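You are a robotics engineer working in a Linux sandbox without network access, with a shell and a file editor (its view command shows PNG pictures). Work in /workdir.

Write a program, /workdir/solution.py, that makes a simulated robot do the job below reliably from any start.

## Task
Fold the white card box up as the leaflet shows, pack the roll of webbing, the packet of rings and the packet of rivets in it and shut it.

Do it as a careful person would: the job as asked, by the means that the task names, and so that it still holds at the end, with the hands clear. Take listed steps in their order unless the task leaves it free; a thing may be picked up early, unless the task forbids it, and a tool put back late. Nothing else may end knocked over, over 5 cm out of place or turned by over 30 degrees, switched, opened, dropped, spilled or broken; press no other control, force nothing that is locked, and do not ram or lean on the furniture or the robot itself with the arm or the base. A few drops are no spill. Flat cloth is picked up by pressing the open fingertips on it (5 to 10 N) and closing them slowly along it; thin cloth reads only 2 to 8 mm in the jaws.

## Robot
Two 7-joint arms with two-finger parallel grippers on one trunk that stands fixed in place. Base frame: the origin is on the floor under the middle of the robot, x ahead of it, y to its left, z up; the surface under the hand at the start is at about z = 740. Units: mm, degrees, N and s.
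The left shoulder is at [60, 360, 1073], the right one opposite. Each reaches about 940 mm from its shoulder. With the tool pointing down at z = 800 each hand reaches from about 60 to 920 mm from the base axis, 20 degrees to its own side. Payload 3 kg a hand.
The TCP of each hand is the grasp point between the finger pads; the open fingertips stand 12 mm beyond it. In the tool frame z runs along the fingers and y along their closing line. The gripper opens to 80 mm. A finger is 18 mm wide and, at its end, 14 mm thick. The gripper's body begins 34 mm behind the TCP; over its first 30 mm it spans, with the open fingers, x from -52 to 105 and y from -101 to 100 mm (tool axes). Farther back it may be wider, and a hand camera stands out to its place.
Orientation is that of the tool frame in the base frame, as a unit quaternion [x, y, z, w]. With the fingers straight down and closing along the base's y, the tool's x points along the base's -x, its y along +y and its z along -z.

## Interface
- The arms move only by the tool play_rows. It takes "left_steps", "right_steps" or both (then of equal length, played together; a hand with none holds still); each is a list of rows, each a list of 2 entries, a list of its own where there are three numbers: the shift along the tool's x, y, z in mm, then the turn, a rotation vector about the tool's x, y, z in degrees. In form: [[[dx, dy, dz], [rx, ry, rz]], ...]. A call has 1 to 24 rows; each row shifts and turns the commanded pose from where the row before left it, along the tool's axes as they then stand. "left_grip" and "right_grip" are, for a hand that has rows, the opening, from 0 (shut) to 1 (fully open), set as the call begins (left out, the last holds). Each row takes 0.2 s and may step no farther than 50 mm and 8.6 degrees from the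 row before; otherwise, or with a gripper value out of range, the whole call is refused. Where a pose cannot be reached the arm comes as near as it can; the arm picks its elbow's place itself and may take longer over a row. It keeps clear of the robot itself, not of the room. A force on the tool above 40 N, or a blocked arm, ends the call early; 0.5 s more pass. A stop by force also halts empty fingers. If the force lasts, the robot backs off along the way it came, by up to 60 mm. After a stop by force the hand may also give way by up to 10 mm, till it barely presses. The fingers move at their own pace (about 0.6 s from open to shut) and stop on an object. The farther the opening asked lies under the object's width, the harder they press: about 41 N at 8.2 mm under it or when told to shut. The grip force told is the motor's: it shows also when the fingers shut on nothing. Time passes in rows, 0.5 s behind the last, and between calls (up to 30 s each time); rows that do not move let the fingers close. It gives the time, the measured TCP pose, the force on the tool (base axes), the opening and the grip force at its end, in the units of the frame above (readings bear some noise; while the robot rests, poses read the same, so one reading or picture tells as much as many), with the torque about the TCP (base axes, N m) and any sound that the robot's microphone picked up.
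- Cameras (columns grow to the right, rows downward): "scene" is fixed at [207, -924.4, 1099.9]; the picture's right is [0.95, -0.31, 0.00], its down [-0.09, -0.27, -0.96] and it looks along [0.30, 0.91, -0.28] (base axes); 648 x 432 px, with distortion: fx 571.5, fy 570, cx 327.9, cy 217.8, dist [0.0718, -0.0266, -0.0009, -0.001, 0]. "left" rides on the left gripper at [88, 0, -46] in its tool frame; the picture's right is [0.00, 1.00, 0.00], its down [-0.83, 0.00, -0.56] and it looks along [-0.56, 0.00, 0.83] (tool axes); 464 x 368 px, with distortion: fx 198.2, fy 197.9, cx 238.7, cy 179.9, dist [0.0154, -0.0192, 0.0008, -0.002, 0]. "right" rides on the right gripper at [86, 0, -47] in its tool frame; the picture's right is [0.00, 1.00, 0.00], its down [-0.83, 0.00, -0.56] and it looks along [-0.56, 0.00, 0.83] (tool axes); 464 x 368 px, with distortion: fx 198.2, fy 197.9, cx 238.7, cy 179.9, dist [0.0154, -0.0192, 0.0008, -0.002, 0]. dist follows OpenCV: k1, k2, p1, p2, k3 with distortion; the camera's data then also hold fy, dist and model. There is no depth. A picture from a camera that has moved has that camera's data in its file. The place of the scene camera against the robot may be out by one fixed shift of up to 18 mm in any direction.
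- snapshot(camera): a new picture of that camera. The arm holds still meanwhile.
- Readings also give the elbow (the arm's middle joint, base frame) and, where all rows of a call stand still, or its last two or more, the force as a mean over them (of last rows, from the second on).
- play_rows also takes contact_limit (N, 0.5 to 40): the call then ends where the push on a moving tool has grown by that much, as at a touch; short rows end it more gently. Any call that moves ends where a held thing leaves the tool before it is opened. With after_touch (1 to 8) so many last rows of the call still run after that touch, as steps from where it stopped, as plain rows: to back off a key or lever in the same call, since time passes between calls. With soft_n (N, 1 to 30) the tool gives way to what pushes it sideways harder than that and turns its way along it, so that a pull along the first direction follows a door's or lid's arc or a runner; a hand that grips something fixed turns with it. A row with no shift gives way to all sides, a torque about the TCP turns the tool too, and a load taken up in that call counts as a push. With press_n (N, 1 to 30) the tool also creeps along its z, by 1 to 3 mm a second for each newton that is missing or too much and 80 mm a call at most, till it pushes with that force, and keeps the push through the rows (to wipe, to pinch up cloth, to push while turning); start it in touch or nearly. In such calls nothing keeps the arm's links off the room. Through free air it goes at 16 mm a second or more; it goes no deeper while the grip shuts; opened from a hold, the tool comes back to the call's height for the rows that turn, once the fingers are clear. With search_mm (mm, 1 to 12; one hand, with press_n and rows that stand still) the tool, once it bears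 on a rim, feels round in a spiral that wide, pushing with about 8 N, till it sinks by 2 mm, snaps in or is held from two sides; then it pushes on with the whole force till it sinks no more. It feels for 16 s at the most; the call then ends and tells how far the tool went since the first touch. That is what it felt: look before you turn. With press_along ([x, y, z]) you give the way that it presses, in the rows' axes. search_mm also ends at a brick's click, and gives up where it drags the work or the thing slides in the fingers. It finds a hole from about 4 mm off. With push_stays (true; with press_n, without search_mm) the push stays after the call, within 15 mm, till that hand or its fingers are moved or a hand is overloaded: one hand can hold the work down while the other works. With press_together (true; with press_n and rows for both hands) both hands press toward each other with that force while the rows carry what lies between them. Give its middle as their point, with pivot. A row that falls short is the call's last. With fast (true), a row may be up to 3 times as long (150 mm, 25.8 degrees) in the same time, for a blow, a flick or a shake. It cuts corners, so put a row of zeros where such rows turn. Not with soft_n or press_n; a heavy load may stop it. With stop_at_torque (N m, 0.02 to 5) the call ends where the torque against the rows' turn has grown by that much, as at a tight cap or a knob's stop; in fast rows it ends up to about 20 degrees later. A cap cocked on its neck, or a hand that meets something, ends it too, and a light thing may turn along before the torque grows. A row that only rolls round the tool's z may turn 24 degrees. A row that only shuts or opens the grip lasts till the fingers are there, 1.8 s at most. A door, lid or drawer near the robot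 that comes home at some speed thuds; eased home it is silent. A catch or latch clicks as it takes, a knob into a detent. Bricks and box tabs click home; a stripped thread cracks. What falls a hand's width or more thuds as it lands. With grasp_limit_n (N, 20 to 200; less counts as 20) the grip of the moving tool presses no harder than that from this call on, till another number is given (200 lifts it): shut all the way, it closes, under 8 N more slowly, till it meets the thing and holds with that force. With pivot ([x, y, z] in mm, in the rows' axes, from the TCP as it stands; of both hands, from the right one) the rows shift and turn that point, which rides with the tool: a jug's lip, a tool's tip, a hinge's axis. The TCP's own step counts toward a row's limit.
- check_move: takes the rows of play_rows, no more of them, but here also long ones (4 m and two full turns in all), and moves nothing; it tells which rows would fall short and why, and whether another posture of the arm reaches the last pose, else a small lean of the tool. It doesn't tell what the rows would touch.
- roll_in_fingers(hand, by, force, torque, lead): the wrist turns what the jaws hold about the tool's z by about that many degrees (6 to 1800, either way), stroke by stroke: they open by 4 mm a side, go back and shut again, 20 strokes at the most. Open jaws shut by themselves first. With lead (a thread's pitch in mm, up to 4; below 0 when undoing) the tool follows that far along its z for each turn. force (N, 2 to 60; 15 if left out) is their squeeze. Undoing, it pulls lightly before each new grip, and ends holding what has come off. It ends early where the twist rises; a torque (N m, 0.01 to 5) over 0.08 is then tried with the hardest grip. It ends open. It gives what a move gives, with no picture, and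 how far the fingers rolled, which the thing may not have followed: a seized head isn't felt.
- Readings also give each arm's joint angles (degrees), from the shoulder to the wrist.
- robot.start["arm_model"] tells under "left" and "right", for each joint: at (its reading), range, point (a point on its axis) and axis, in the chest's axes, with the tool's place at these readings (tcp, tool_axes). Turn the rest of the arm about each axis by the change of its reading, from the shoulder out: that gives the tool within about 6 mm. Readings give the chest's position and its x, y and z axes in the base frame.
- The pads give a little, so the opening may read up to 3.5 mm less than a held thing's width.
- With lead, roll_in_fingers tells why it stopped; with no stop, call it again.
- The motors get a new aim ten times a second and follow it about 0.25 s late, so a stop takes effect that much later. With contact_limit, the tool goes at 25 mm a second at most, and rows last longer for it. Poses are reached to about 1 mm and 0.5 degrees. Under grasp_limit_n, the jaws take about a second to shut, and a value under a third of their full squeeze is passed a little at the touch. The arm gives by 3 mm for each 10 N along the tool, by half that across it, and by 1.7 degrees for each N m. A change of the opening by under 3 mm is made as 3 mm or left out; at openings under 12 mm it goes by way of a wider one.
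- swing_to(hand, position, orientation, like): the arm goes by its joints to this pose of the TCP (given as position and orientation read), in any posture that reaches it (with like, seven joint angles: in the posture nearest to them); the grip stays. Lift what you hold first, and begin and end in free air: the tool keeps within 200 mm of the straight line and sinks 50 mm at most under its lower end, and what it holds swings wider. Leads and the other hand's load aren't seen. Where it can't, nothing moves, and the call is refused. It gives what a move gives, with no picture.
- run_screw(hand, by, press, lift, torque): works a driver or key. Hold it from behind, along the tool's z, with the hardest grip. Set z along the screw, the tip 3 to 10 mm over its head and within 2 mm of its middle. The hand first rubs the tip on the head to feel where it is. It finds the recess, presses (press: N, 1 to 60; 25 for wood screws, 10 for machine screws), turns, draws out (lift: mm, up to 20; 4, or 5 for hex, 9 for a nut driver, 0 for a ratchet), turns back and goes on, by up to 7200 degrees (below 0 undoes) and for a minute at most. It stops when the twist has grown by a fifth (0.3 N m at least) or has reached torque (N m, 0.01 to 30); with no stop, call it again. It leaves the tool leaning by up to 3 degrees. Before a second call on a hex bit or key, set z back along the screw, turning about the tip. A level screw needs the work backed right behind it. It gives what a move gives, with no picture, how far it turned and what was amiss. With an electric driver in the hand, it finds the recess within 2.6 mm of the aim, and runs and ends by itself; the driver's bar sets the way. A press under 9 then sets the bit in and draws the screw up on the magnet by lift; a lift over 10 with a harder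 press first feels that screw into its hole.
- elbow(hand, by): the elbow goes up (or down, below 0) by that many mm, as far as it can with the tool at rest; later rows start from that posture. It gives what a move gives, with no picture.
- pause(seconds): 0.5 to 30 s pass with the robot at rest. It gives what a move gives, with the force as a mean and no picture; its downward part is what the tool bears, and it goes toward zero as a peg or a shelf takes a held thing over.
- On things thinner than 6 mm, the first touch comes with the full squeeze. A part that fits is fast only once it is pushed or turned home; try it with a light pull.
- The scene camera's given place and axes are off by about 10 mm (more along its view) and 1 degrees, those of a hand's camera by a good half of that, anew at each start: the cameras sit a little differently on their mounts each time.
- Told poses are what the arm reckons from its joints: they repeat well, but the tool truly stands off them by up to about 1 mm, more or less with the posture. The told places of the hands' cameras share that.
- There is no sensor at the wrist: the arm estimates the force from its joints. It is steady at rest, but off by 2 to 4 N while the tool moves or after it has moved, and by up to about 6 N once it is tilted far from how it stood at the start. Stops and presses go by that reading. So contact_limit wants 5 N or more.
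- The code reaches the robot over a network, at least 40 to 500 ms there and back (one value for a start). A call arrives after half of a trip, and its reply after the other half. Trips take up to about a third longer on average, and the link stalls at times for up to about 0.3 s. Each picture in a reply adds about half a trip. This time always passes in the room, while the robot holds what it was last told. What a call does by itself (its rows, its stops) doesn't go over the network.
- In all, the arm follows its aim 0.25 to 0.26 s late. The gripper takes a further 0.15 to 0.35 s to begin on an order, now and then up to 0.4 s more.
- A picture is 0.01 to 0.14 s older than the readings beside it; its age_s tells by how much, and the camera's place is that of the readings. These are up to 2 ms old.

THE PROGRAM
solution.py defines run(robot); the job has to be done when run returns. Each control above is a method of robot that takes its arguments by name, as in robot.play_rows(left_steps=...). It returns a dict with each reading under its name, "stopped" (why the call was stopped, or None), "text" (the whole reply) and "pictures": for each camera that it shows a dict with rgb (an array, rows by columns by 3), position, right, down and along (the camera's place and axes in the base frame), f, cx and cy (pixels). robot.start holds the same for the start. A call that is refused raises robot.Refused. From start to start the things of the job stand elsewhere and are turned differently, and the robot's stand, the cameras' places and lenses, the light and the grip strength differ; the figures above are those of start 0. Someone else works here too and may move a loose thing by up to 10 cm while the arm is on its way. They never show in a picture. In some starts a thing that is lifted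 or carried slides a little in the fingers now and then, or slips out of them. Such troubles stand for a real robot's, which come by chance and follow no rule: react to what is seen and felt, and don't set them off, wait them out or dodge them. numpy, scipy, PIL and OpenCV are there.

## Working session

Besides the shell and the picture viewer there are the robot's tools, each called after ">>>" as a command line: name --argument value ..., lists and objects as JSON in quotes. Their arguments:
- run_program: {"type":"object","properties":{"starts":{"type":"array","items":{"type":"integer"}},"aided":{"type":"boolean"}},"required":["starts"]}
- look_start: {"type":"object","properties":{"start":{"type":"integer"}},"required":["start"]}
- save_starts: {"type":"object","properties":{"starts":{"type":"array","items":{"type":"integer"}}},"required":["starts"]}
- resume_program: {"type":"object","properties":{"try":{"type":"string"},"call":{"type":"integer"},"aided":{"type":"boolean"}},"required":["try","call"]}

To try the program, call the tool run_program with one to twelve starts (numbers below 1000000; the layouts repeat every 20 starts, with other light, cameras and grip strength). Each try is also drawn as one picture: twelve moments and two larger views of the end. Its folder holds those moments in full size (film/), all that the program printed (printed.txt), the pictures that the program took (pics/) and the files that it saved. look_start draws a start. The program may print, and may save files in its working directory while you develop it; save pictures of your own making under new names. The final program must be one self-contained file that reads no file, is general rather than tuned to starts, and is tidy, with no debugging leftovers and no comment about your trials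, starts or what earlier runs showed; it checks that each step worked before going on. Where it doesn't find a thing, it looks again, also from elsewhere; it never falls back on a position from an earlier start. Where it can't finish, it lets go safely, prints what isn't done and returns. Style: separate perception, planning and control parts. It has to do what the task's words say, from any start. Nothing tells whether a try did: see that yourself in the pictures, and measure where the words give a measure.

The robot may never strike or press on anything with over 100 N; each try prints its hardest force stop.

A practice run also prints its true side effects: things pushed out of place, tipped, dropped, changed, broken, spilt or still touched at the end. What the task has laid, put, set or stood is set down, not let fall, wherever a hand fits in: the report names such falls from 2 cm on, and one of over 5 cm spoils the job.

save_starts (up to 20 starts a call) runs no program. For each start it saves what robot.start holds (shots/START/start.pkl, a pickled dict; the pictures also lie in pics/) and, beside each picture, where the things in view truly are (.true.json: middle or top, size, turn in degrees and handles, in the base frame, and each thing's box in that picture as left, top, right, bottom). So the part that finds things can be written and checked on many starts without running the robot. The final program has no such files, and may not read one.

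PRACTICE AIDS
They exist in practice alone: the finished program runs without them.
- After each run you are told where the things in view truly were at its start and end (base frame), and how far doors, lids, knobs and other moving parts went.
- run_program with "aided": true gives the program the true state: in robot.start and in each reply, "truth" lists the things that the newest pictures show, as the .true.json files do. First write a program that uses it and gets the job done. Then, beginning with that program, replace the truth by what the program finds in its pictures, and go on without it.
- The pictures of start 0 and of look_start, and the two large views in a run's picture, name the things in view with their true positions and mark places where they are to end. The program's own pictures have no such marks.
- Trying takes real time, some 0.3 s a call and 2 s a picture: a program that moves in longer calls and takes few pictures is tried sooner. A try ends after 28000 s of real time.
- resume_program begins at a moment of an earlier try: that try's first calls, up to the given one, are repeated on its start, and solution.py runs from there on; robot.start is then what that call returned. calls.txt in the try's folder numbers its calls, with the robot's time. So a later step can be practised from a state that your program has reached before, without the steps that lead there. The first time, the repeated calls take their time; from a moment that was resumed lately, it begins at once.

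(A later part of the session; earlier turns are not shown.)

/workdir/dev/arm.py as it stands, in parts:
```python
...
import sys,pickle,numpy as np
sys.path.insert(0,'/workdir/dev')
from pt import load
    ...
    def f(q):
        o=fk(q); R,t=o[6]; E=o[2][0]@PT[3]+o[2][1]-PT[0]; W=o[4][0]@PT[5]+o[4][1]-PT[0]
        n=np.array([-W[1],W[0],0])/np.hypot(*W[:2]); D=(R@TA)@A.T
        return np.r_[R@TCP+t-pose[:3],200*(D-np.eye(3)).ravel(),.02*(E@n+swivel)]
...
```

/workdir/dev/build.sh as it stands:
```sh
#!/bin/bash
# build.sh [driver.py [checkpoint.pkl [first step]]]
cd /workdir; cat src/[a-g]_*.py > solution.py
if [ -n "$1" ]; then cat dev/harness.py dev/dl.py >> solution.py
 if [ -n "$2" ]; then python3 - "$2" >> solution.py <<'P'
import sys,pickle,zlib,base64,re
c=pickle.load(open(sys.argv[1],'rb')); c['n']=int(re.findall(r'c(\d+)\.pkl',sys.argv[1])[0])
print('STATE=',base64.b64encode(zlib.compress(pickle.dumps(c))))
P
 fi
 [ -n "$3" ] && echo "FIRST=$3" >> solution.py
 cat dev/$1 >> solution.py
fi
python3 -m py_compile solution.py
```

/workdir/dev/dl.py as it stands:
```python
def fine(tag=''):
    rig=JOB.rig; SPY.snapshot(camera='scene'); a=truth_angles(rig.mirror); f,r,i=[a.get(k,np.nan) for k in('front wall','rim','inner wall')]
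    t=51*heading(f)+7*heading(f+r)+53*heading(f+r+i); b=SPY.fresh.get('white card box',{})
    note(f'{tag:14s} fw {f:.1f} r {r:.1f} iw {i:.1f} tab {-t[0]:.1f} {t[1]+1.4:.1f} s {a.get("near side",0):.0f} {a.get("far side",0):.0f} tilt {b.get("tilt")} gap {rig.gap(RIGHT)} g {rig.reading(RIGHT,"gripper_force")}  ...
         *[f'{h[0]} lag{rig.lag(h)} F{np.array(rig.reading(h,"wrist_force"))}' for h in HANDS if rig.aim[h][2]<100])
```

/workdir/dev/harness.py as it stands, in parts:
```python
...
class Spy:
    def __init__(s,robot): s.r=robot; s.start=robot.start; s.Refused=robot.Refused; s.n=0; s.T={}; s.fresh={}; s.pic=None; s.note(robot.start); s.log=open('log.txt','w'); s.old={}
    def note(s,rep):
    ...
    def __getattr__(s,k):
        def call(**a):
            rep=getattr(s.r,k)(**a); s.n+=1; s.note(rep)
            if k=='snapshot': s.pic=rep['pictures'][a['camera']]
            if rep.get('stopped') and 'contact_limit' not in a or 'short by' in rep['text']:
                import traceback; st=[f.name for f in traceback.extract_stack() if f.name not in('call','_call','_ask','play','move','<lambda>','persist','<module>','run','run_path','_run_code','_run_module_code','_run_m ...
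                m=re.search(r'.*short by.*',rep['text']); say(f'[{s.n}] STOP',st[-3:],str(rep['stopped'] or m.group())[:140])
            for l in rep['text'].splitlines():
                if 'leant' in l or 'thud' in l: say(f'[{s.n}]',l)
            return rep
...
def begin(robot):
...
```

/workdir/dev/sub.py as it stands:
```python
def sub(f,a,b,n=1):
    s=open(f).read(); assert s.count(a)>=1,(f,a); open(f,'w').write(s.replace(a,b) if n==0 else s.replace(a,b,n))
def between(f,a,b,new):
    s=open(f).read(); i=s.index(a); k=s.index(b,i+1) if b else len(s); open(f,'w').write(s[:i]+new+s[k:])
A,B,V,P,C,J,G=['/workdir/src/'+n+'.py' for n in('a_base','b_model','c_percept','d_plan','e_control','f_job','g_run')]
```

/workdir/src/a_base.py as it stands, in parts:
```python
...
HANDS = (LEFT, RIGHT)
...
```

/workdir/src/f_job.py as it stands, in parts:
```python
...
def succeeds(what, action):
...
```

>>> run_program --starts '[5,19,6,7]' --aided true

```text
start 5: the program ran to its end; ended at 748 s after 362 calls; force stops 12, the hardest at 60 N; side effects: none; picture: runs/084_start5/film.png
truly, at the start (base frame, mm): white card box middle [440.0, -10.0, 741.0], turned 12.0 degrees; roll of webbing middle [361.0, -285.0, 750.0], turned 133.0 degrees; white card box inside top [440.0, -9.0, 743.0], turned 12.0 degrees; packet of rings middle [471.0, -335.0, 750.0], turned -102.0 degrees; packet of rivets middle [576.0, 431.0, 750.0], turned 141.0 degrees; white card box right back ear middle [531.0, 124.0, 741.0], turned to 0.0 degrees (shut 90.0, open 0.0); leaflet middle [742.0, 150.0, 873.0], turned -101.0 degrees; white card box inner wall middle [476.0, -176.0, 741.0], turned to -0.0 degrees (shut 90.0, open 0.0); white card box right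 lid wing middle [497.0, 230.0, 741.0], turned to 0.0 degrees (shut 90.0, open 0.0); white card box back wall middle [416.0, 99.0, 741.0], turned to -0.0 degrees (shut 90.0, open 0.0); white card box right side middle [555.0, 15.0, 741.0], turned to 0.0 degrees (shut 90.0, open 0.0); white card box wall top middle [470.0, -148.0, 741.0], turned to -0.0 degrees (shut 90.0, open 0.0); white card box lid middle [393.0, 204.0, 741.0], turned to 0.0 degrees (shut 90.0, open 0.0); white card box right front ear middle [579.0, -95.0, 741.0], turned to -0.0 degrees (shut 90.0, open 0.0); white card box front wall middle [464.0, -120.0, 741.0], turned to -0.0 degrees (shut 90.0, open 0.0); stapler arm middle [850.0, -381.0, 781.0], turned to -0.0 degrees (shut 0.0, open 9.0)
truly, at the end (base frame, mm): white card box middle [361.0, -99.0, 742.0], turned -5.0 degrees; roll of webbing middle [406.0, -439.0, 750.0], turned 133.0 degrees; white card box inside top [361.0, -97.0, 743.0], turned -5.0 degrees; packet of rings middle [508.0, -377.0, 750.0], turned -102.0 degrees; packet of rivets middle [576.0, 431.0, 750.0], turned 141.0 degrees; white card box wall top middle [351.0, -217.0, 785.0], turned to 34.0 degrees (shut 90.0, open 0.0); white card box inner wall middle [353.0, -193.0, 796.0], turned to 76.5 degrees (shut 90.0, open 0.0); white card box right front ear middle [415.0, -188.0, 766.0], turned to 88.6 degrees (shut 90.0, open 0.0); white card box lid flap middle [386.0, 222.0, 742.0], turned to 0.0 degrees (shut 90.0, open 0.0); white card box front wall middle [353.0, -201.0, 762.0], turned to 52.2 degrees (shut 90.0, open 0.0); white card box left front ear middle [293.0, -178.0, 766.0], turned to 88.6 degrees (shut 90.0, open 0.0); white card box right side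 middle [451.0, -106.0, 767.0], turned to 91.9 degrees (shut 90.0, open 0.0); white card box lid middle [378.0, 120.0, 741.0], turned to 0.0 degrees (shut 90.0, open 0.0); white card box right lid wing middle [485.0, 114.0, 742.0], turned to 0.2 degrees (shut 90.0, open 0.0); white card box left lid wing middle [272.0, 131.0, 742.0], turned to 0.2 degrees (shut 90.0, open 0.0); suitcase wheel middle [450.0, -645.0, 746.0], turned -90.0 degrees
truly, parts that move: white card box right back ear turns from 90 (shut) to 0 (open) degrees: 0 at the start, -53.9 to 161.8 on the way, 84 at the end; white card box inner wall turns from 90 (shut) to 0 (open) degrees: -0 at the start, -0 to 134.1 on the way, 76.5 at the end; white card box right lid wing turns from 90 (shut) to 0 (open) degrees: 0 at the start, 0 to 0.2 on the way, 0.2 at the end; white card box back wall turns from 90 (shut) to 0 (open) degrees: -0 at the start, -0.2 to 4.9 on the way, -0 at the end; white card box right side turns from 90 (shut) to 0 (open) degrees: 0 at the start, 0 to 153.3 on the way, 91.9 at the end; white card box wall top turns from 90 (shut) to 0 (open) degrees: -0 at the start, -0.7 to 60 on the way, 34 at the end; white card box lid turns from 90 (shut) to 0 (open) degrees: 0 at the start, -0.1 to 0.3 on the way, 0 at the end; white card box right front ear turns from 90 (shut) to 0 (open) degrees: -0 at the start, -46.8 to 161.4 on the way, 88.6 at the end
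he commanded pose is 
[292] STOP ['roll_front', 'latch', 'work'] stopped in row 2 (right hand): the force on the tool passed its limit at 46 N (the readings are from after the stop); the commanded pose is 
[294] STOP ['roll_front', 'latch', 'work'] stopped in row 2 (right hand): the force on the tool passed its limit at 40 N (the readings are from after the stop); the commanded pose is 
[296] STOP ['roll_front', 'latch', 'work'] stopped in row 1 (right hand): the force on the tool passed its limit at 60 N (the readings are from after the stop); the commanded pose is 
locking the front wall: stopped in row 1 (right hand): the force on the tool passed its limit at 60 N (the readings are from after the stop); the commanded pose is now the measured one
[316] STOP ['succeeds', 'roll_front', 'work'] stopped in row 10 (right hand): the force on the tool passed its limit at 45 N (the readings are from after the stop); the commanded pose is
[318] STOP ['succeeds', 'roll_front', 'work'] stopped in row 5 (right hand): the force on the tool passed its limit at 48 N (the readings are from after the stop); the commanded pose is 
[320] STOP ['succeeds', 'roll_front', 'work'] stopped in row 5 (right hand): the force on the tool passed its limit at 50 N (the readings are from after the stop); the commanded pose is 
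locking the front wall: stopped in row 5 (right hand): the force on the tool passed its limit at 50 N (the readings are from after the stop); the commanded pose is now the measured one
[340] STOP ['succeeds', 'roll_front', 'work'] stopped in row 12 (right hand): the force on the tool passed its limit at 42 N (the readings are from after the stop); the commanded pose is
[346] STOP ['roll_front', 'latch', 'work'] stopped in row 2 (right hand): the force on the tool passed its limit at 47 N (the readings are from after the stop); the commanded pose is 
[348] STOP ['roll_front', 'latch', 'work'] stopped in row 2 (right hand): the force on the tool passed its limit at 42 N (the readings are from after the stop); the commanded pose is 
[350] STOP ['roll_front', 'latch', 'work'] stopped in row 1 (right hand): the force on the tool passed its limit at 54 N (the readings are from after the stop); the commanded pose is 
locking the front wall: stopped in row 1 (right hand): the force on the tool passed its limit at 54 N (the readings are from after the stop); the commanded pose is now the measured one
END locking the front wall GiveUp no success in locking the front wall

start 19: the program ran to its end; ended at 1003 s after 449 calls; force stops 0; side effects: none; picture: runs/084_start19/film.png
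truly, at the start (base frame, mm): white card box middle [678.0, -32.0, 741.0], turned 24.0 degrees; roll of webbing middle [613.0, -278.0, 750.0], turned 178.0 degrees; white card box inside top [677.0, -30.0, 743.0], turned 24.0 degrees; packet of rings middle [663.0, -436.0, 750.0], turned -146.0 degrees; packet of rivets middle [634.0, 392.0, 750.0], turned -47.0 degrees; white card box left lid wing middle [490.0, 128.0, 741.0], turned to 0.0 degrees (shut 90.0, open 0.0); white card box lid middle [589.0, 169.0, 741.0], turned to -0.0 degrees (shut 90.0, open 0.0); white card box left back ear middle [526.0, 23.0, 741.0], turned to 0.0 degrees (shut 90.0, open 0.0); white card box back wall middle [632.0, 71.0, 741.0], turned to -0.0 degrees (shut 90.0, open 0.0); white card box lid flap middle [548.0, 262.0, 741.0], turned to -0.0 degrees (shut 90.0, open 0.0); white card box left front ear middle [616.0, -182.0, 741.0], turned to -0.0 degrees (shut 90.0, open 0.0); white card box right lid wing middle [685.0, 215.0, 741.0], turned to 0.0 degrees (shut 90.0, open 0.0); white card box left side middle [571.0, -79.0, 741.0], turned to 0.0 degrees (shut 90.0, open 0.0); white card box right back ear middle [740.0, 118.0, 741.0], turned to 0.0 degrees (shut 90.0, open 0.0); white card box inner wall middle [746.0, -187.0, 741.0], turned to -0.0 degrees (shut 90.0, open 0.0); white card box wall top middle [735.0, -161.0, 741.0], turned to -0.0 degrees (shut 90.0, open 0.0)
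truly, at the end (base frame, mm): white card box middle [583.0, -110.0, 742.0], turned -12.0 degrees; roll of webbing middle [540.0, -456.0, 750.0], turned 179.0 degrees; white card box inside top [584.0, -109.0, 743.0], turned -12.0 degrees; packet of rings middle [692.0, -481.0, 750.0], turned -146.0 degrees; packet of rivets middle [634.0, 392.0, 750.0], turned -47.0 degrees; white card box wall top middle [567.0, -192.0, 793.0], turned to 79.0 degrees (shut 90.0, open 0.0); white card box front wall middle [566.0, -195.0, 767.0], turned to 89.6 degrees (shut 90.0, open 0.0); white card box inner wall middle [567.0, -189.0, 769.0], turned to 100.1 degrees (shut 90.0, open 0.0); white card box left front ear middle [506.0, -180.0, 767.0], turned to 89.6 degrees (shut 90.0, open 0.0); white card box lid flap middle [648.0, 205.0, 742.0], turned to 0.0 degrees (shut 90.0, open 0.0); white card box left lid wing middle [544.0, 125.0, 761.0], turned to 92.3 degrees (shut 90.0, open 0.0); white card box left side middle [494.0, -92.0, 767.0], turned to 89.6 degrees (shut 90.0, open 0.0); white card box right side middle [674.0, -129.0, 767.0], turned to 88.7 degrees (shut 90.0, open 0.0); white card box lid middle [628.0, 104.0, 741.0], turned to 0.0 degrees (shut 90.0, open 0.0); white card box right lid wing middle [712.0, 90.0, 761.0], turned to 93.2 degrees (shut 90.0, open 0.0); white card box left back ear middle [539.0, -13.0, 767.0], turned to 84.4 degrees (shut 90.0, open 0.0)
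truly, parts that move: white card box left lid wing turns from 90 (shut) to 0 (open) degrees: 0 at the start, 0 to 167.3 on the way, 92.3 at the end; white card box lid turns from 90 (shut) to 0 (open) degrees: -0 at the start, -0.1 to 0.3 on the way, 0 at the end; white card box left back ear turns from 90 (shut) to 0 (open) degrees: 0 at the start, -51.5 to 162.5 on the way, 84.4 at the end; white card box back wall turns from 90 (shut) to 0 (open) degrees: -0 at the start, -0.1 to 2.2 on the way, -0 at the end; white card box lid flap turns from 90 (shut) to 0 (open) degrees: -0 at the start, -0 to 0.6 on the way, 0 at the end; white card box left front ear turns from 90 (shut) to 0 (open) degrees: -0 at the start, -46.9 to 162.9 on the way, 89.6 at the end; white card box right lid wing turns from 90 (shut) to 0 (open) degrees: 0 at the start, 0 to 166.7 on the way, 93.2 at the end; white card box left side turns from 90 (shut) to 0 (open) degrees: 0 at the start, 0 to 152.6 on the way, 89.6 at the end
[28] STOP ['succeeds', 'park', 'transfer'] stopped in row 11 (right hand): the held thing left the tool; the commanded pose is now the measured one
moving the roll of webbing aside: stopped in row 11 (right hand): the held thing left the tool; the commanded pose is now the measured one
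folding the flap: the fingers did not meet the edge of the flap
folding the flap: the fingers did not meet the edge of the flap
END folding the flap GiveUp no success in folding the flap

start 6: the program ran to its end; ended at 1196 s after 525 calls; force stops 1, the hardest at 40 N; side effects: none; picture: runs/084_start6/film.png
truly, at the start (base frame, mm): white card box middle [396.0, -14.0, 741.0], turned -25.0 degrees; roll of webbing middle [352.0, -341.0, 750.0], turned -60.0 degrees; white card box inside top [396.0, -12.0, 743.0], turned -25.0 degrees; packet of rings middle [508.0, -335.0, 750.0], turned -51.0 degrees; packet of rivets middle [310.0, 304.0, 750.0], turned -151.0 degrees; leaflet middle [738.0, 109.0, 873.0], turned -86.0 degrees; white card box right lid wing middle [587.0, 142.0, 741.0], turned to 0.0 degrees (shut 90.0, open 0.0); white card box lid middle [489.0, 184.0, 741.0], turned to 0.0 degrees (shut 90.0, open 0.0); white card box right back ear middle [549.0, 37.0, 741.0], turned to 0.0 degrees (shut 90.0, open 0.0); white card box lid flap middle [533.0, 277.0, 741.0], turned to 0.0 degrees (shut 90.0, open 0.0); white card box back wall middle [444.0, 88.0, 741.0], turned to -0.0 degrees (shut 90.0, open 0.0); white card box left lid wing middle [394.0, 233.0, 741.0], turned to 0.0 degrees (shut 90.0, open 0.0); white card box right side middle [501.0, -64.0, 741.0], turned to 0.0 degrees (shut 90.0, open 0.0); white card box right front ear middle [453.0, -165.0, 741.0], turned to -0.0 degrees (shut 90.0, open 0.0); white card box left back ear middle [338.0, 137.0, 741.0], turned to 0.0 degrees (shut 90.0, open 0.0); white card box inner wall middle [323.0, -167.0, 741.0], turned to -0.0 degrees (shut 90.0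, open 0.0)
truly, at the end (base frame, mm): white card box middle [362.0, -107.0, 741.0], turned -7.0 degrees; white card box inside top [362.0, -106.0, 743.0], turned -7.0 degrees; packet of rings middle [369.0, -55.0, 753.0], turned -7.0 degrees; packet of rivets middle [397.0, -134.0, 753.0], turned 173.0 degrees; white card box wall top middle [351.0, -190.0, 793.0], turned to 78.3 degrees (shut 90.0, open 0.0); white card box front wall middle [351.0, -193.0, 767.0], turned to 89.6 degrees (shut 90.0, open 0.0); white card box inner wall middle [352.0, -186.0, 769.0], turned to 100.7 degrees (shut 90.0, open 0.0); white card box lid flap middle [352.0, -182.0, 765.0], turned to 86.2 degrees (shut 90.0, open 0.0); white card box right side middle [453.0, -119.0, 767.0], turned to 89.6 degrees (shut 90.0, open 0.0); white card box right lid wing middle [447.0, -115.0, 769.0], turned to 93.7 degrees (shut 90.0, open 0.0); white card box lid middle [363.0, -101.0, 789.0], turned to 93.8 degrees (shut 90.0, open 0.0); suitcase wheel middle [450.0, -645.0, 746.0], turned -90.0 degrees; white card box left lid wing middle [275.0, -92.0, 769.0], turned to 88.0 degrees (shut 90.0, open 0.0); white card box left side middle [271.0, -95.0, 767.0], turned to 89.6 degrees (shut 90.0, open 0.0); axle pin middle [360.0, -670.0, 766.0], turned -90.0 degrees; suitcase wheel middle [545.0, -645.0, 746.0], turned -90.0 degrees
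truly, parts that move: white card box right lid wing turns from 90 (shut) to 0 (open) degrees: 0 at the start, 0 to 167.6 on the way, 93.7 at the end; white card box lid turns from 90 (shut) to 0 (open) degrees: 0 at the start, -0.7 to 93.8 on the way, 93.8 at the end; white card box right back ear turns from 90 (shut) to 0 (open) degrees: 0 at the start, -53.8 to 161.9 on the way, 89.5 at the end; white card box lid flap turns from 90 (shut) to 0 (open) degrees: 0 at the start, 0 to 145.5 on the way, 86.2 at the end; white card box back wall turns from 90 (shut) to 0 (open) degrees: -0 at the start, -0.2 to 90.5 on the way, 88.6 at the end; white card box left lid wing turns from 90 (shut) to 0 (open) degrees: 0 at the start, 0 to 165.4 on the way, 88 at the end; white card box right side turns from 90 (shut) to 0 (open) degrees: 0 at the start, 0 to 153.2 on the way, 89.6 at the end; white card box right front ear turns from 90 (shut) to 0 (open) degrees: -0 at the start, -46.8 to 160.2 on the way, 89.6 at the end
folding the near side: the near side slipped off the finger
folding the near side: the near side slipped off the finger
[170] STOP ['fold_ears', 'succeeds', 'sweep_ears'] right hand out of reach, approached as far as the arm can: row 1 (row 1: the arm would meet the robot's body; short by 19.0 mm and 1.0 degre
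turning the ears in: right hand out of reach, approached as far as the arm can: row 1 (row 1: the arm would meet the robot's body; short by 19.0 mm and 1.0 degrees)
[237] STOP ['roll_front', 'latch', 'work'] stopped in row 3 (left hand): the force on the tool passed its limit at 40 N (the readings are from after the stop); the commanded pose is n
DONE

start 7: the program ran to its end; ended at 984 s after 433 calls; force stops 0; side effects: none; picture: runs/084_start7/film.png
truly, at the start (base frame, mm): white card box middle [582.0, -99.0, 741.0], turned 151.0 degrees; roll of webbing middle [550.0, -554.0, 750.0], turned 112.0 degrees; white card box inside top [581.0, -100.0, 743.0], turned 151.0 degrees; packet of rings middle [828.0, -370.0, 750.0], turned 88.0 degrees; packet of rivets middle [477.0, 284.0, 750.0], turned -169.0 degrees; white card box lid middle [477.0, -291.0, 741.0], turned to 0.0 degrees (shut 90.0, open 0.0); white card box lid flap middle [427.0, -381.0, 741.0], turned to 0.0 degrees (shut 90.0, open 0.0); white card box left lid wing middle [569.0, -346.0, 741.0], turned to 0.0 degrees (shut 90.0, open 0.0); white card box right front ear middle [534.0, 56.0, 741.0], turned to -0.0 degrees (shut 90.0, open 0.0); white card box right lid wing middle [381.0, -243.0, 741.0], turned to 0.0 degrees (shut 90.0, open 0.0); white card box back wall middle [528.0, -197.0, 741.0], turned to -0.0 degrees (shut 90.0, open 0.0); white card box left back ear middle [631.0, -253.0, 741.0], turned to 0.0 degrees (shut 90.0, open 0.0); white card box right side middle [479.0, -43.0, 741.0], turned to 0.0 degrees (shut 90.0, open 0.0); white card box wall top middle [650.0, 25.0, 741.0], turned to -0.0 degrees (shut 90.0, open 0.0); white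 card box front wall middle [636.0, -1.0, 741.0], turned to -0.0 degrees (shut 90.0, open 0.0); white card box inner wall middle [664.0, 50.0, 741.0], turned to -0.0 degrees (shut 90.0, open 0.0)
truly, at the end (base frame, mm): white card box inside top [511.0, 103.0, 743.0], turned -168.0 degrees; white card box wall top middle [492.0, 186.0, 793.0], turned to 78.4 degrees (shut 90.0, open 0.0); white card box front wall middle [492.0, 189.0, 767.0], turned to 89.6 degrees (shut 90.0, open 0.0); white card box inner wall middle [493.0, 182.0, 769.0], turned to 100.6 degrees (shut 90.0, open 0.0); white card box lid flap middle [494.0, 178.0, 770.0], turned to 86.9 degrees (shut 90.0, open 0.0); white card box lid middle [512.0, 97.0, 792.0], turned to 92.9 degrees (shut 90.0, open 0.0); white card box left lid wing middle [595.0, 119.0, 772.0], turned to 94.2 degrees (shut 90.0, open 0.0); white card box left side middle [600.0, 124.0, 767.0], turned to 89.5 degrees (shut 90.0, open 0.0); white card box right lid wing middle [428.0, 82.0, 772.0], turned to 94.2 degrees (shut 90.0, open 0.0); white card box right side middle [421.0, 84.0, 767.0], turned to 89.5 degrees (shut 90.0, open 0.0); white card box back wall middle [529.0, 19.0, 767.0], turned to 87.6 degrees (shut 90.0, open 0.0); white card box right back ear middle [467.0, 9.0, 767.0], turned to 89.4 degrees (shut 90.0, open 0.0); suitcase wheel middle [600.0, -695.0, 746.0], turned -90.0 degrees; axle pin middle [510.0, -720.0, 766.0], turned -90.0 degrees; suitcase wheel middle [695.0, -695.0, 746.0], turned -90.0 degrees
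truly, parts that move: white card box lid turns from 90 (shut) to 0 (open) degrees: 0 at the start, -0.1 to 93 on the way, 92.9 at the end; white card box lid flap turns from 90 (shut) to 0 (open) degrees: 0 at the start, 0 to 145.9 on the way, 86.9 at the end; white card box left lid wing turns from 90 (shut) to 0 (open) degrees: 0 at the start, 0 to 169.3 on the way, 94.2 at the end; white card box right front ear turns from 90 (shut) to 0 (open) degrees: -0 at the start, -47.4 to 163.2 on the way, 89.6 at the end; white card box right lid wing turns from 90 (shut) to 0 (open) degrees: 0 at the start, 0 to 169.4 on the way, 94.2 at the end; white card box back wall turns from 90 (shut) to 0 (open) degrees: -0 at the start, -0.2 to 90.5 on the way, 87.6 at the end; white card box left back ear turns from 90 (shut) to 0 (open) degrees: 0 at the start, -52.4 to 159.4 on the way, 89.4 at the end; white card box right side turns from 90 (shut) to 0 (open) degrees: 0 at the start, 0 to 153.5 on the way, 89.5 at the end
locking the front wall: the inner wall is not under the finger
DONE
```

```bash
cd /workdir; for s in 5 19; do echo == $s; grep -v -e straighten -e '  ->' -e approach -e elbow -e '=>' runs/084_start$s/log.txt | sed 's/np.float64//g' | cut -c1-200 | awk '/front wall/{f=1} f' | head -50; done
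```

```text
== 5
[176] == locking the front wall
[186] bite inner wall dz -0.26 z 0.9 then 1.2 resisted 4.6
[187]    left 3.1
[194] rolled         fw 86.6 r 13.1 iw 107.9 tab 45.1 34.7 s 87 86 tilt 0 gap 56.0 g 0.0 clicks 0 l lag[3.6 0.6 7.3] F[-0.7  3.4 21.6] r lag[0.6 0.1 2.4] F[0.1 0.  3.9]
[211] latch 19.0     fw 90.5 r 54.8 iw 122.1 tab 8.6 3.4 s 89 89 tilt 0 gap 10.2 g 10.0 clicks 0 l lag[ 3.8 -1.   7.5] F[-0.5  0.5 20.9] r lag[ 4.  -0.1 21.6] F[ 1.  -1.7  3.7]
[214] latch 19.0     fw 90.5 r 57.3 iw 120.8 tab 7.7 3.1 s 89 89 tilt 0 gap 9.8 g 7.6 clicks 0 l lag[ 3.8 -0.9  7.5] F[-0.4  0.4 20.8] r lag[ 3.9 -0.4 21.4] F[ 0.9 -2.3  3.3]
[217] latch 19.0     fw 90.5 r 57.7 iw 120.6 tab 7.5 3.1 s 89 89 tilt 0 gap 9.6 g 8.3 clicks 0 l lag[ 3.8 -0.9  7.5] F[-0.7  0.5 21. ] r lag[ 3.9 -0.4 21.4] F[ 0.7 -2.4  3.1]
[220] latch 19.0     fw 90.5 r 58.0 iw 120.5 tab 7.3 3.1 s 89 89 tilt 0 gap 9.4 g 8.4 clicks 0 l lag[ 3.8 -0.9  7.5] F[-0.4  0.2 20.9] r lag[ 3.8 -0.4 21.3] F[ 0.6 -2.4  3.3]
[223] latch 19.0     fw 90.5 r 58.2 iw 120.3 tab 7.4 3.0 s 89 89 tilt 0 gap 9.4 g 8.0 clicks 0 l lag[ 3.8 -0.9  7.5] F[-0.6  0.8 21.3] r lag[ 3.8 -0.4 21.3] F[ 0.9 -2.3  2.5]
[226] latch 19.0     fw 90.5 r 58.7 iw 120.1 tab 7.1 3.0 s 89 89 tilt 0 gap 9.4 g 7.4 clicks 0 l lag[ 3.8 -0.9  7.5] F[-0.2  0.4 20.7] r lag[ 3.8 -0.4 21.3] F[ 0.2 -2.5  2.9]
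[229] latch 19.0     fw 90.5 r 59.1 iw 119.8 tab 7.0 2.9 s 89 89 tilt 0 gap 9.3 g 7.0 clicks 0 l lag[ 3.8 -0.8  7.4] F[ 0.2 -0.1 20.2] r lag[ 3.7 -0.4 21.2] F[-0.5 -3.   5.2]
[232] latch 19.0     fw 90.5 r 59.7 iw 119.5 tab 6.8 2.9 s 89 89 tilt 0 gap 9.1 g 7.3 clicks 0 l lag[ 3.8 -0.8  7.5] F[ 0.4 -0.4 19.4] r lag[ 3.7 -0.5 21.1] F[-0.7 -2.7  4.3]
[244] latch 19.0     fw 90.5 r 58.3 iw 120.9 tab 6.7 3.0 s 90 90 tilt 0 gap 9.0 g 13.6 clicks 0 l lag[ 3.8 -0.9  7.5] F[-0.6  0.2 21.1] r lag[ 3.4 -0.5 21.6] F[ 1.2 -4.9  1. ]
[247] latch 19.0     fw 90.5 r 59.2 iw 120.2 tab 6.6 2.9 s 90 90 tilt 0 gap 9.0 g 13.2 clicks 0 l lag[ 3.8 -0.9  7.5] F[ 0.3 -0.3 20.2] r lag[ 3.4 -0.5 21.5] F[ 0.  -4.9  1.7]
[250] latch 19.0     fw 90.5 r 59.7 iw 119.7 tab 6.6 2.9 s 90 90 tilt 0 gap 9.0 g 13.5 clicks 0 l lag[ 3.8 -0.9  7.5] F[-0.1  0.1 20.6] r lag[ 3.3 -0.4 21.5] F[ 0.3 -4.7  0.9]
[253] latch 19.0     fw 90.5 r 59.8 iw 119.6 tab 6.6 2.9 s 90 90 tilt 0 gap 9.0 g 13.1 clicks 0 l lag[ 3.8 -0.9  7.4] F[-0.2  0.1 21. ] r lag[ 3.3 -0.4 21.5] F[ 0.1 -4.7  1.1]
[256] latch 19.0     fw 90.5 r 59.9 iw 119.6 tab 6.5 2.9 s 90 90 tilt 0 gap 9.0 g 13.8 clicks 0 l lag[ 3.8 -0.8  7.5] F[ 0.   0.4 20.7] r lag[ 3.3 -0.4 21.5] F[ 0.2 -4.6  0.8]
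[259] latch 19.0     fw 90.5 r 59.9 iw 119.5 tab 6.6 2.9 s 90 90 tilt 0 gap 9.0 g 13.0 clicks 0 l lag[ 3.8 -0.8  7.4] F[-0.7  0.9 21.8] r lag[ 3.2 -0.3 21.5] F[ 1.1 -4.7  0.3]
[262] latch 19.0     fw 90.5 r 60.0 iw 119.5 tab 6.5 2.8 s 90 90 tilt 0 gap 9.0 g 12.9 clicks 0 l lag[ 3.8 -0.8  7.5] F[-0.1  0.5 20.8] r lag[ 3.2 -0.3 21.5] F[ 0.3 -4.1  0.2]
[265] latch 19.0     fw 90.5 r 60.0 iw 119.5 tab 6.5 2.8 s 90 90 tilt 0 gap 9.0 g 13.5 clicks 0 l lag[ 3.8 -0.8  7.4] F[-0.1  0.5 20.7] r lag[ 3.2 -0.3 21.5] F[-0.2 -4.3  0.9]
[275] inspect t=611 box 353.6 -118.0 -6.1 err 1.6 1.0 -0.1 | est fw=51 r=37 iw=72 | true iw=76 fs=89 ffe=87 r=34 fw=52 nfe=87
[289] rolled         fw 69.5 r 36.5 iw 81.9 tab 36.6 48.6 s 92 92 tilt 0 gap 47.8 g 0.1 clicks 0 l lag[3.2 0.1 7.3] F[ 1.3  1.3 19.5] r lag[ 0.6 -2.1  7.6] F[-6.2 -9.6 33. ]
[307] inspect t=662 box 357.1 -109.5 -5.6 err 1.1 0.5 0.4 | est fw=52 r=38 iw=72 | true fs=92 ffe=89 nfe=89 ns=92
[331] inspect t=700 box 359.8 -106.9 -5.1 err 0.8 1.1 -0.1 | est fw=52 r=38 iw=72 | true 
[343] rolled         fw 73.7 r 36.4 iw 79.8 tab 40.3 47.8 s 92 92 tilt 0 gap 51.2 g 0.0 clicks 0 l lag[ 2.1 -0.4  7.6] F[ 1.4  2.  20.8] r lag[ 0.2 -1.3  7.5] F[-7.3 -8.2 29.6]
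[361] inspect t=746 box 363.5 -98.3 -4.0 err 2.5 0.7 1.0 | est fw=50 r=46 iw=79 | true 
== 19
[176] == locking the front wall
[186] bite inner wall dz -0.14 z 0.9 then 0.6 resisted 3.6
[187]    left 3.9
[194] rolled         fw 86.3 r 26.8 iw 91.4 tab 47.7 36.8 s 88 86 tilt 0 gap 56.3 g 0.0 clicks 0 l lag[2.5 0.7 7.1] F[-0.7  4.  13.4] r lag[-0.3  0.3  3.2] F[-0.9 -2.1  8. ]
[210] latch 14.5     fw 90.5 r 57.7 iw 120.3 tab 7.8 3.1 s 89 89 tilt 0 gap 9.9 g 13.1 clicks 0 l lag[ 1.8 -0.7  7.1] F[-0.4  1.3 11.7] r lag[ 3.2 -2.6 13.2] F[-2.7 -5.4 28.5]
[214] latch 15.5     fw 90.0 r 67.7 iw 111.7 tab 7.0 2.1 s 89 89 tilt 0 gap 9.6 g 8.4 clicks 0 l lag[ 1.7 -0.6  7.1] F[-0.4  1.4 11.8] r lag[ 3.3 -1.2 13.5] F[-2.4 -3.7 27. ]
[219] latch 18.1     fw 89.6 r 80.8 iw 99.6 tab 6.5 0.6 s 89 89 tilt 0 gap 9.5 g 7.8 clicks 2 l lag[ 1.7 -0.6  7.1] F[-0.8  1.7 12.1] r lag[ 4.  -1.4 14.6] F[-2.2 -3.4 29.7]
[227] inspect t=512 box 584.5 -104.4 -11.7 err -0.5 1.6 0.3 | est fw=89 r=80 iw=100 | true r=80 fs=89 ffe=90 iw=100 fw=90 nfe=90
[227] == folding the far wing
[233] picked packet of rings 45.1 46 Frame(x=(662.2762357008193), y=(-435.2172853151265), yaw=(33.942385919319044), z=0.0) 0.5
[257] bite far wing dz 0.09 z 0.9 then 2.3 resisted 3.7
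[258]    left 5.8
[269] inspect t=605 box 580.3 -221.4 -11.5 err -0.7 0.6 -0.5 | est fwg=85 | true fwg=85
[286] inspect t=644 box 579.4 -221.5 -11.5 err -1.6 0.5 -0.5 | est fwg=93 | true fwg=93
[286] == folding the near wing
[308] bite near wing dz -0.02 z -0.3 then 0.9 resisted 4.0
[309]    left 4.1
[321] inspect t=729 box 585.8 -106.0 -11.9 err -0.2 0.0 0.1 | est nwg=82 | true nwg=83
[340] inspect t=769 box 584.5 -106.6 -11.9 err -0.5 0.4 0.1 | est nwg=92 | true nwg=92
[340] == folding the flap
[353] bite flap dz 0.31 z -1.4 then 2.3 resisted 4.7
[354]    left 1.6
[365] inspect t=822 box 584.4 -108.4 -11.8 err 0.4 -0.4 0.2 | est fp=3 | true 
[369] second look {'flap': 4}
[383] bite flap dz 0.43 z -1.5 then 2.4 resisted -0.7
[389] inspect t=871 box 584.0 -108.8 -11.8 err 0.0 0.2 0.2 | est fp=2 | true 
[393] second look {'flap': 4}
[407] bite flap dz 0.38 z -1.5 then 2.9 resisted -1.2
[413] inspect t=919 box 583.3 -109.2 -11.7 err 0.3 -0.2 0.3 | est fp=2 | true 
[417] second look {'flap': 5}
[431] bite flap dz 0.31 z -1.5 then 2.3 resisted 4.8
[432]    left 1.8
[443] inspect t=987 box 583.0 -110.7 -11.6 err -0.0 -0.7 0.4 | est fp=3 | true 
[447] second look {'flap': 5}
```

```bash
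cd /workdir && ls runs/084_start5 | head -30; sed -n 170,214p runs/084_start5/calls.txt | cut -c1-260; grep -n -e straighten -e '  ->' -e elbow -e '=>' runs/084_start5/log.txt | cut -c1-200; head -c 2500 runs/084_start5/printed.txt
```

```text
c020.pkl
c080.pkl
c115.pkl
c137.pkl
c154.pkl
c176.pkl
c275.pkl
c307.pkl
c331.pkl
c361.pkl
calls.txt
film
film.png
log.txt
pics
printed.txt
solution.py
v004.pkl
v005.pkl
v007.pkl
v008.pkl
v011.pkl
v013.pkl
v017.pkl
v019.pkl
v023.pkl
v032.pkl
v034.pkl
v036.pkl
v043.pkl
170 400.5 s play_rows
171 403.7 s play_rows
172 405.8 s swing_to
173 406.9 s play_rows
174 410.1 s play_rows
175 412.3 s play_rows
176 412.4 s snapshot
177 415.4 s play_rows
178 419.6 s play_rows
179 419.6 s snapshot
180 421.4 s play_rows
181 423.6 s play_rows
182 428.5 s play_rows
183 429.9 s play_rows
184 431.5 s play_rows
185 432.9 s play_rows
186 434.9 s play_rows
187 439.9 s play_rows
188 441.7 s play_rows
189 443.0 s play_rows
190 444.9 s play_rows
191 450.3 s play_rows
192 455.7 s play_rows
193 457.9 s play_rows
194 458.0 s snapshot
195 459.3 s play_rows
196 460.5 s play_rows
197 461.6 s play_rows
198 463.3 s play_rows
199 464.7 s play_rows
200 466.4 s play_rows
201 467.6 s play_rows
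202 469.7 s play_rows
203 472.0 s play_rows
204 473.6 s play_rows
205 474.8 s play_rows
206 475.9 s play_rows
207 477.1 s play_rows
208 478.3 s play_rows
209 479.5 s play_rows
210 482.7 s play_rows
211 482.8 s snapshot
212 483.6 s play_rows
213 489.2 s pause
214 489.3 s snapshot
9:[54] straighten right [-32. -26.  35. 160.  22.  43. -16.]
10:[55]    -> [ -0. -22.   0. 161.   0.  40.   0.]
12:[59] elbow left [  15.   23.   21.  124.    5.   46. -136.] [238.9, 280.0, 1334.1]
13:[60]    => [  -7.   29.   43.  124.  -12.   46. -124.] [271.9, 328.9, 1319.0] [-0.3  0.5 -0.5]
16:[75] straighten left [-29. -25.  32. 161.  19.  42. -14.]
17:[76]    -> [ -0. -22.   0. 161.  -0.  40.   0.]
21:[89] straighten right [-14. -22.  16. 161.   9.  41.  -6.]
22:[90]    -> [ -1. -22.   1. 161.   0.  41.  -0.]
26:[110] straighten right [-61. -45.  65. 158.  50.  58. -36.]
27:[111]    -> [-18. -23.  20. 161.  12.  41.  -9.]
30:[116] straighten right [-18. -23.  19. 161.  12.  41.  -9.]
31:[117]    -> [ -1. -22.   1. 161.   1.  40.  -1.]
33:[134] straighten right [ 67. -56. -70. 156. -59.  67.  43.]
34:[135]    -> [-29. -25.  32. 161.  19.  42. -14.]
36:[138] straighten right [-29. -25.  32. 160.  19.  43. -14.]
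37:[139]    -> [ -0. -22.   0. 161.   0.  40.  -0.]
39:[151] straighten right [-65. -52.  68. 157.  55.  63. -40.]
40:[152]    -> [-24. -24.  26. 161.  16.  42. -11.]
43:[155] straighten right [-25. -24.  27. 161.  16.  42. -12.]
44:[156]    -> [ -0. -22.   0. 161.  -0.  41.   0.]
46:[171] straighten right [-39. -28.  43. 160.  27.  45. -20.]
47:[172]    -> [ -0. -22.   0. 161.  -0.  40.   0.]
70:[272] straighten right [-122.   45.  120.  156.  -45.   59.   35.]
71:[273]    -> [  0. -22.   0. 161.   0.  41.   0.]
[128] STOP ['fold_ears', 'succeeds', 'sweep_ears'] right hand out of reach, approached as far as the arm can: row 1 (row 1: the arm would meet the robot's body; short by 16.0 mm and 0.0 degre
turning the ears in: right hand out of reach, approached as far as the arm can: row 1 (row 1: the arm would meet the robot's body; short by 16.0 mm and 0.0 degrees)
locking the front wall: the tabs do not click home
[284] STOP ['succeeds', 'roll_front', 'work'] stopped in row 11 (right hand): the force on the tool passed its limit at 45 N (the readings are from after the stop); the commanded pose is
[286] STOP ['succeeds', 'roll_front', 'work'] stopped in row 5 (right hand): the force on the tool passed its limit at 49 N (the readings are from after the stop); the commanded pose is 
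[292] STOP ['roll_front', 'latch', 'work'] stopped in row 2 (right hand): the force on the tool passed its limit at 46 N (the readings are from after the stop); the commanded pose is 
[294] STOP ['roll_front', 'latch', 'work'] stopped in row 2 (right hand): the force on the tool passed its limit at 40 N (the readings are from after the stop); the commanded pose is 
[296] STOP ['roll_front', 'latch', 'work'] stopped in row 1 (right hand): the force on the tool passed its limit at 60 N (the readings are from after the stop); the commanded pose is 
locking the front wall: stopped in row 1 (right hand): the force on the tool passed its limit at 60 N (the readings are from after the stop); the commanded pose is now the measured one
[316] STOP ['succeeds', 'roll_front', 'work'] stopped in row 10 (right hand): the force on the tool passed its limit at 45 N (the readings are from after the stop); the commanded pose is
[318] STOP ['succeeds', 'roll_front', 'work'] stopped in row 5 (right hand): the force on the tool passed its limit at 48 N (the readings are from after the stop); the commanded pose is 
[320] STOP ['succeeds', 'roll_front', 'work'] stopped in row 5 (right hand): the force on the tool passed its limit at 50 N (the readings are from after the stop); the commanded pose is 
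locking the front wall: stopped in row 5 (right hand): the force on the tool passed its limit at 50 N (the readings are from after the stop); the commanded pose is now the measured one
[340] STOP ['succeeds', 'roll_front', 'work'] stopped in row 12 (right hand): the force on the tool passed its limit at 42 N (the readings are from after the stop); the commanded pose is
[346] STOP ['roll_front', 'latch', 'work'] stopp
```

View /workdir/runs/084_start5/film.png

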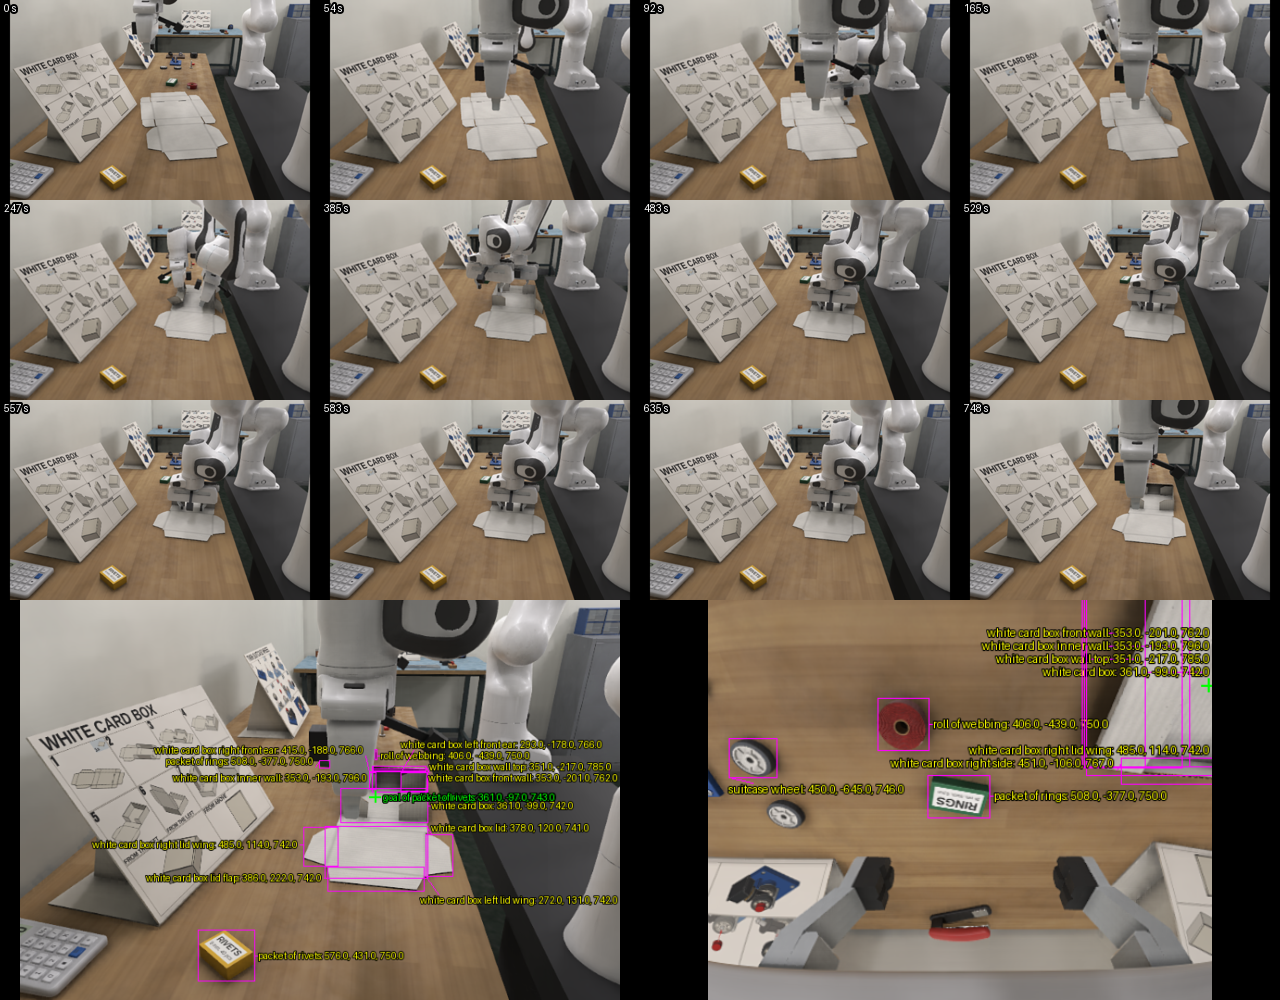

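```bash
cd /workdir && ls runs/*/c020.pkl; ls dev/feas*; cat dev/feas.py | head -40; python3 - <<'EOF'
import sys; sys.path.insert(0,'/workdir/dev')
from sub import *
sub('/workdir/dev/harness.py',"s.log=open('log.txt','w');","s.log=open('log.txt','w'); s.tr=open('trace.txt','w');")
sub('/workdir/dev/harness.py',"            if k=='snapshot':","""            if 'left_elbow' in rep:
                import traceback; st=[f.name for f in traceback.extract_stack() if f.name not in('call','_call','_ask','play','move','<lambda>','persist','<module>','run','run_path','_run_code','_run_module_code','_run_module_as_main','succeeds')]
                print(s.n,k,'/'.join(st[-2:]),*[f"| {h[0]} p{np.round(rep[h+'_position']).astype(int)-[0,0,740]} q{np.round(rep[h+'_joint angles']).astype(int)} e{np.round(rep[h+'_elbow']).astype(int)-[0,0,740]}" for h in HANDS],file=s.tr,flush=True)
            if k=='snapshot':""")
EOF
```

```text
runs/052_start19/c020.pkl
runs/052_start4/c020.pkl
runs/052_start5/c020.pkl
runs/053_start4/c020.pkl
runs/058_start4/c020.pkl
runs/074_start13/c020.pkl
runs/074_start19/c020.pkl
runs/074_start5/c020.pkl
runs/074_start6/c020.pkl
runs/081_start13/c020.pkl
runs/081_start19/c020.pkl
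runs/081_start5/c020.pkl
runs/081_start6/c020.pkl
runs/084_start19/c020.pkl
runs/084_start5/c020.pkl
runs/084_start6/c020.pkl
runs/084_start7/c020.pkl
dev/feas.py
dev/feas2.py
dev/feas3.py
from arm import *
from dataclasses import replace
L,R='left','right'
def crease_phase(c,f,peak=168):
    h=f.carry(c.hinge); arc,away=S.plan_bite(c,h); wi,ov,wo=S.plan_stroke(c,h,30,peak)
    mv=[S.bite_pose(c,h,c.depth-18,8),S.bite_pose(c,h,c.depth+4,8),arc[6],arc[-1],away[0]]
    if c.name=='inner wall':
        r=S.FrontRoll(h); mv+=r.raising()[:2]+r.rolling()[::2]+[r.astride(0)]
    else: mv+=wi+ov[2::5]+[ov[-1],wo[-1]]
    return S.other(c.hand),c.holder.over(f,0),c.hand,mv
def phases(f):
    P={}
    for c in(S.FAR_SIDE,S.FAR_WING,S.NEAR_WING,S.FLAP,S.INNER_WALL): P[c.name]=crease_phase(c,f)
    for e in(S.FRONT,S.BACK):
        for s in(1,-1):
            wi,sw=S.plan_ear(f,s,e,160); h=S.EAR_HAND[e]; P[S.ear_name(s,e)]=(S.other(h),S.EAR_HOLDER[e].over(f,0),h,wi+sw[:26:4]+sw[-1:])
    w=S.LidWay(S.Box(f,{'back wall':19,'lid':2}))
    P['lift']=(R,S.RIM_HOLDER.over(f,0),L,[w.flap_grip(0,60),w.flap_grip(0),w.flap_grip(30),w.flap_grip(57)])
    P['raise']=(R,S.RIM_HOLDER.over(f,0),L,w.raising()[::2]+w.raising()[-1:])
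    P['tuck']=(R,w.tucking(-71.5),L,w.lowering(72,78.5)[::4])
    return P
def ev(ph,sw=0):
    hh,hp,mh,mv=ph; qh,eh=ik(hh,hp,swivel=sw); q=None; worst=(999,'',0); err=eh; j4=[qh[3]]
    for k,p in enumerate(mv):
        q,e=ik(mh,p,q,swivel=sw); err=max(err,e); j4.append(q[3]); c=clear(*((qh,q) if hh==L else (q,qh))); worst=min(worst,(c[0],c[1],k))
    return f'{worst[0]:3.0f}{worst[1]}@{worst[2]:<2d}'+(f' !{err:3.0f}' if err>1 else f' {min(j4):3.0f}' if min(j4)<45 else f' {max(j4):3.0f}' if max(j4)>165 else '    ').ljust(5)
if __name__=='__main__':
    fs=[S.Frame(*a) for a in((355,-105,-5),(390,-105,-5),(390,-105,-10),(423,-105,-10),(480,-105,-10),(540,-105,-10),(580,-105,-10),(610,-105,-5),(610,-120,-15))]
    Ps=[phases(f) for f in fs]
    print(' '*15,*[f'{f.x},{f.y},{f.yaw}'.ljust(13) for f in fs])
    for n in Ps[0]: print(n.ljust(15),*[ev(P[n],40) for P in Ps],flush=True)
```

```bash
cd /workdir/dev && OMP_NUM_THREADS=1 timeout 500 python3 feas.py; cd ..; cat > dev/d3.py <<'EOF'
PEEK=0
def run(robot):
    j=begin(robot); j.latched=lambda: j.rig.clicks>=2 or SPY.n>210
    succeeds('x',j.roll_front)
EOF
bash dev/build.sh d3.py runs/084_start5/c176.pkl
```

```text
                355,-105,-5   390,-105,-5   390,-105,-10  423,-105,-10  480,-105,-10  540,-105,-10  580,-105,-10  610,-105,-5   610,-120,-15 
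far side          265@13        265@13        365@13        365@13        165@13        265@14        165@13        165@13        465@13     
far wing          365@14        165@14        565@14        265@13        265@14        165@13  41    165@2  ! 21   065@2  ! 37   065@3  ! 41
near wing         655@15 172    565@3  172    965@3  172    865@3  171    765@3         865@3        1065@3         265@3   39    265@3  !  1
flap              656@12       13hh@3        13hh@3        13hh@3        13hh@3         455@14        155@13        155@14        155@13     
inner wall        955@11 172   50hh@11 172   50hh@11 172   50hh@11 170   50hh@11       50hh@11       50hh@11       50hh@11       50hh@11     
far front ear    9655@9       10155@9       11455@9       11455@9       11255@9       11155@9       11055@9       11355@9       10755@9      
near front ear   305h@0  ! 13  2255@8  !  1  3755@8  172   595h@0  172   665h@0  165   695h@0        705h@0        775h@0        665h@0      
far back ear     27h5@0        3955@9        3955@1        1955@9        3355@9        5855@9        7155@9   41   7255@9  !  7  5355@9  ! 30
near back ear    57h6@0        63h6@0        62h6@0        62h6@0        36h5@0        24h5@0        33h5@0        33h5@0        41h5@0      
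lift             4765@3        4065@3        4665@3        3965@3        2765@3        2565@3        2865@3        3165@3        2965@3      
raise            65hh@5        65hh@5        65hh@6        65hh@6        65hh@6        65hh@6        65hh@5        65hh@5        5855@6      
tuck             25hh@1        25hh@1        25hh@1        25hh@1        25hh@1        25hh@1        25hh@1        25hh@1        1455@0      
```

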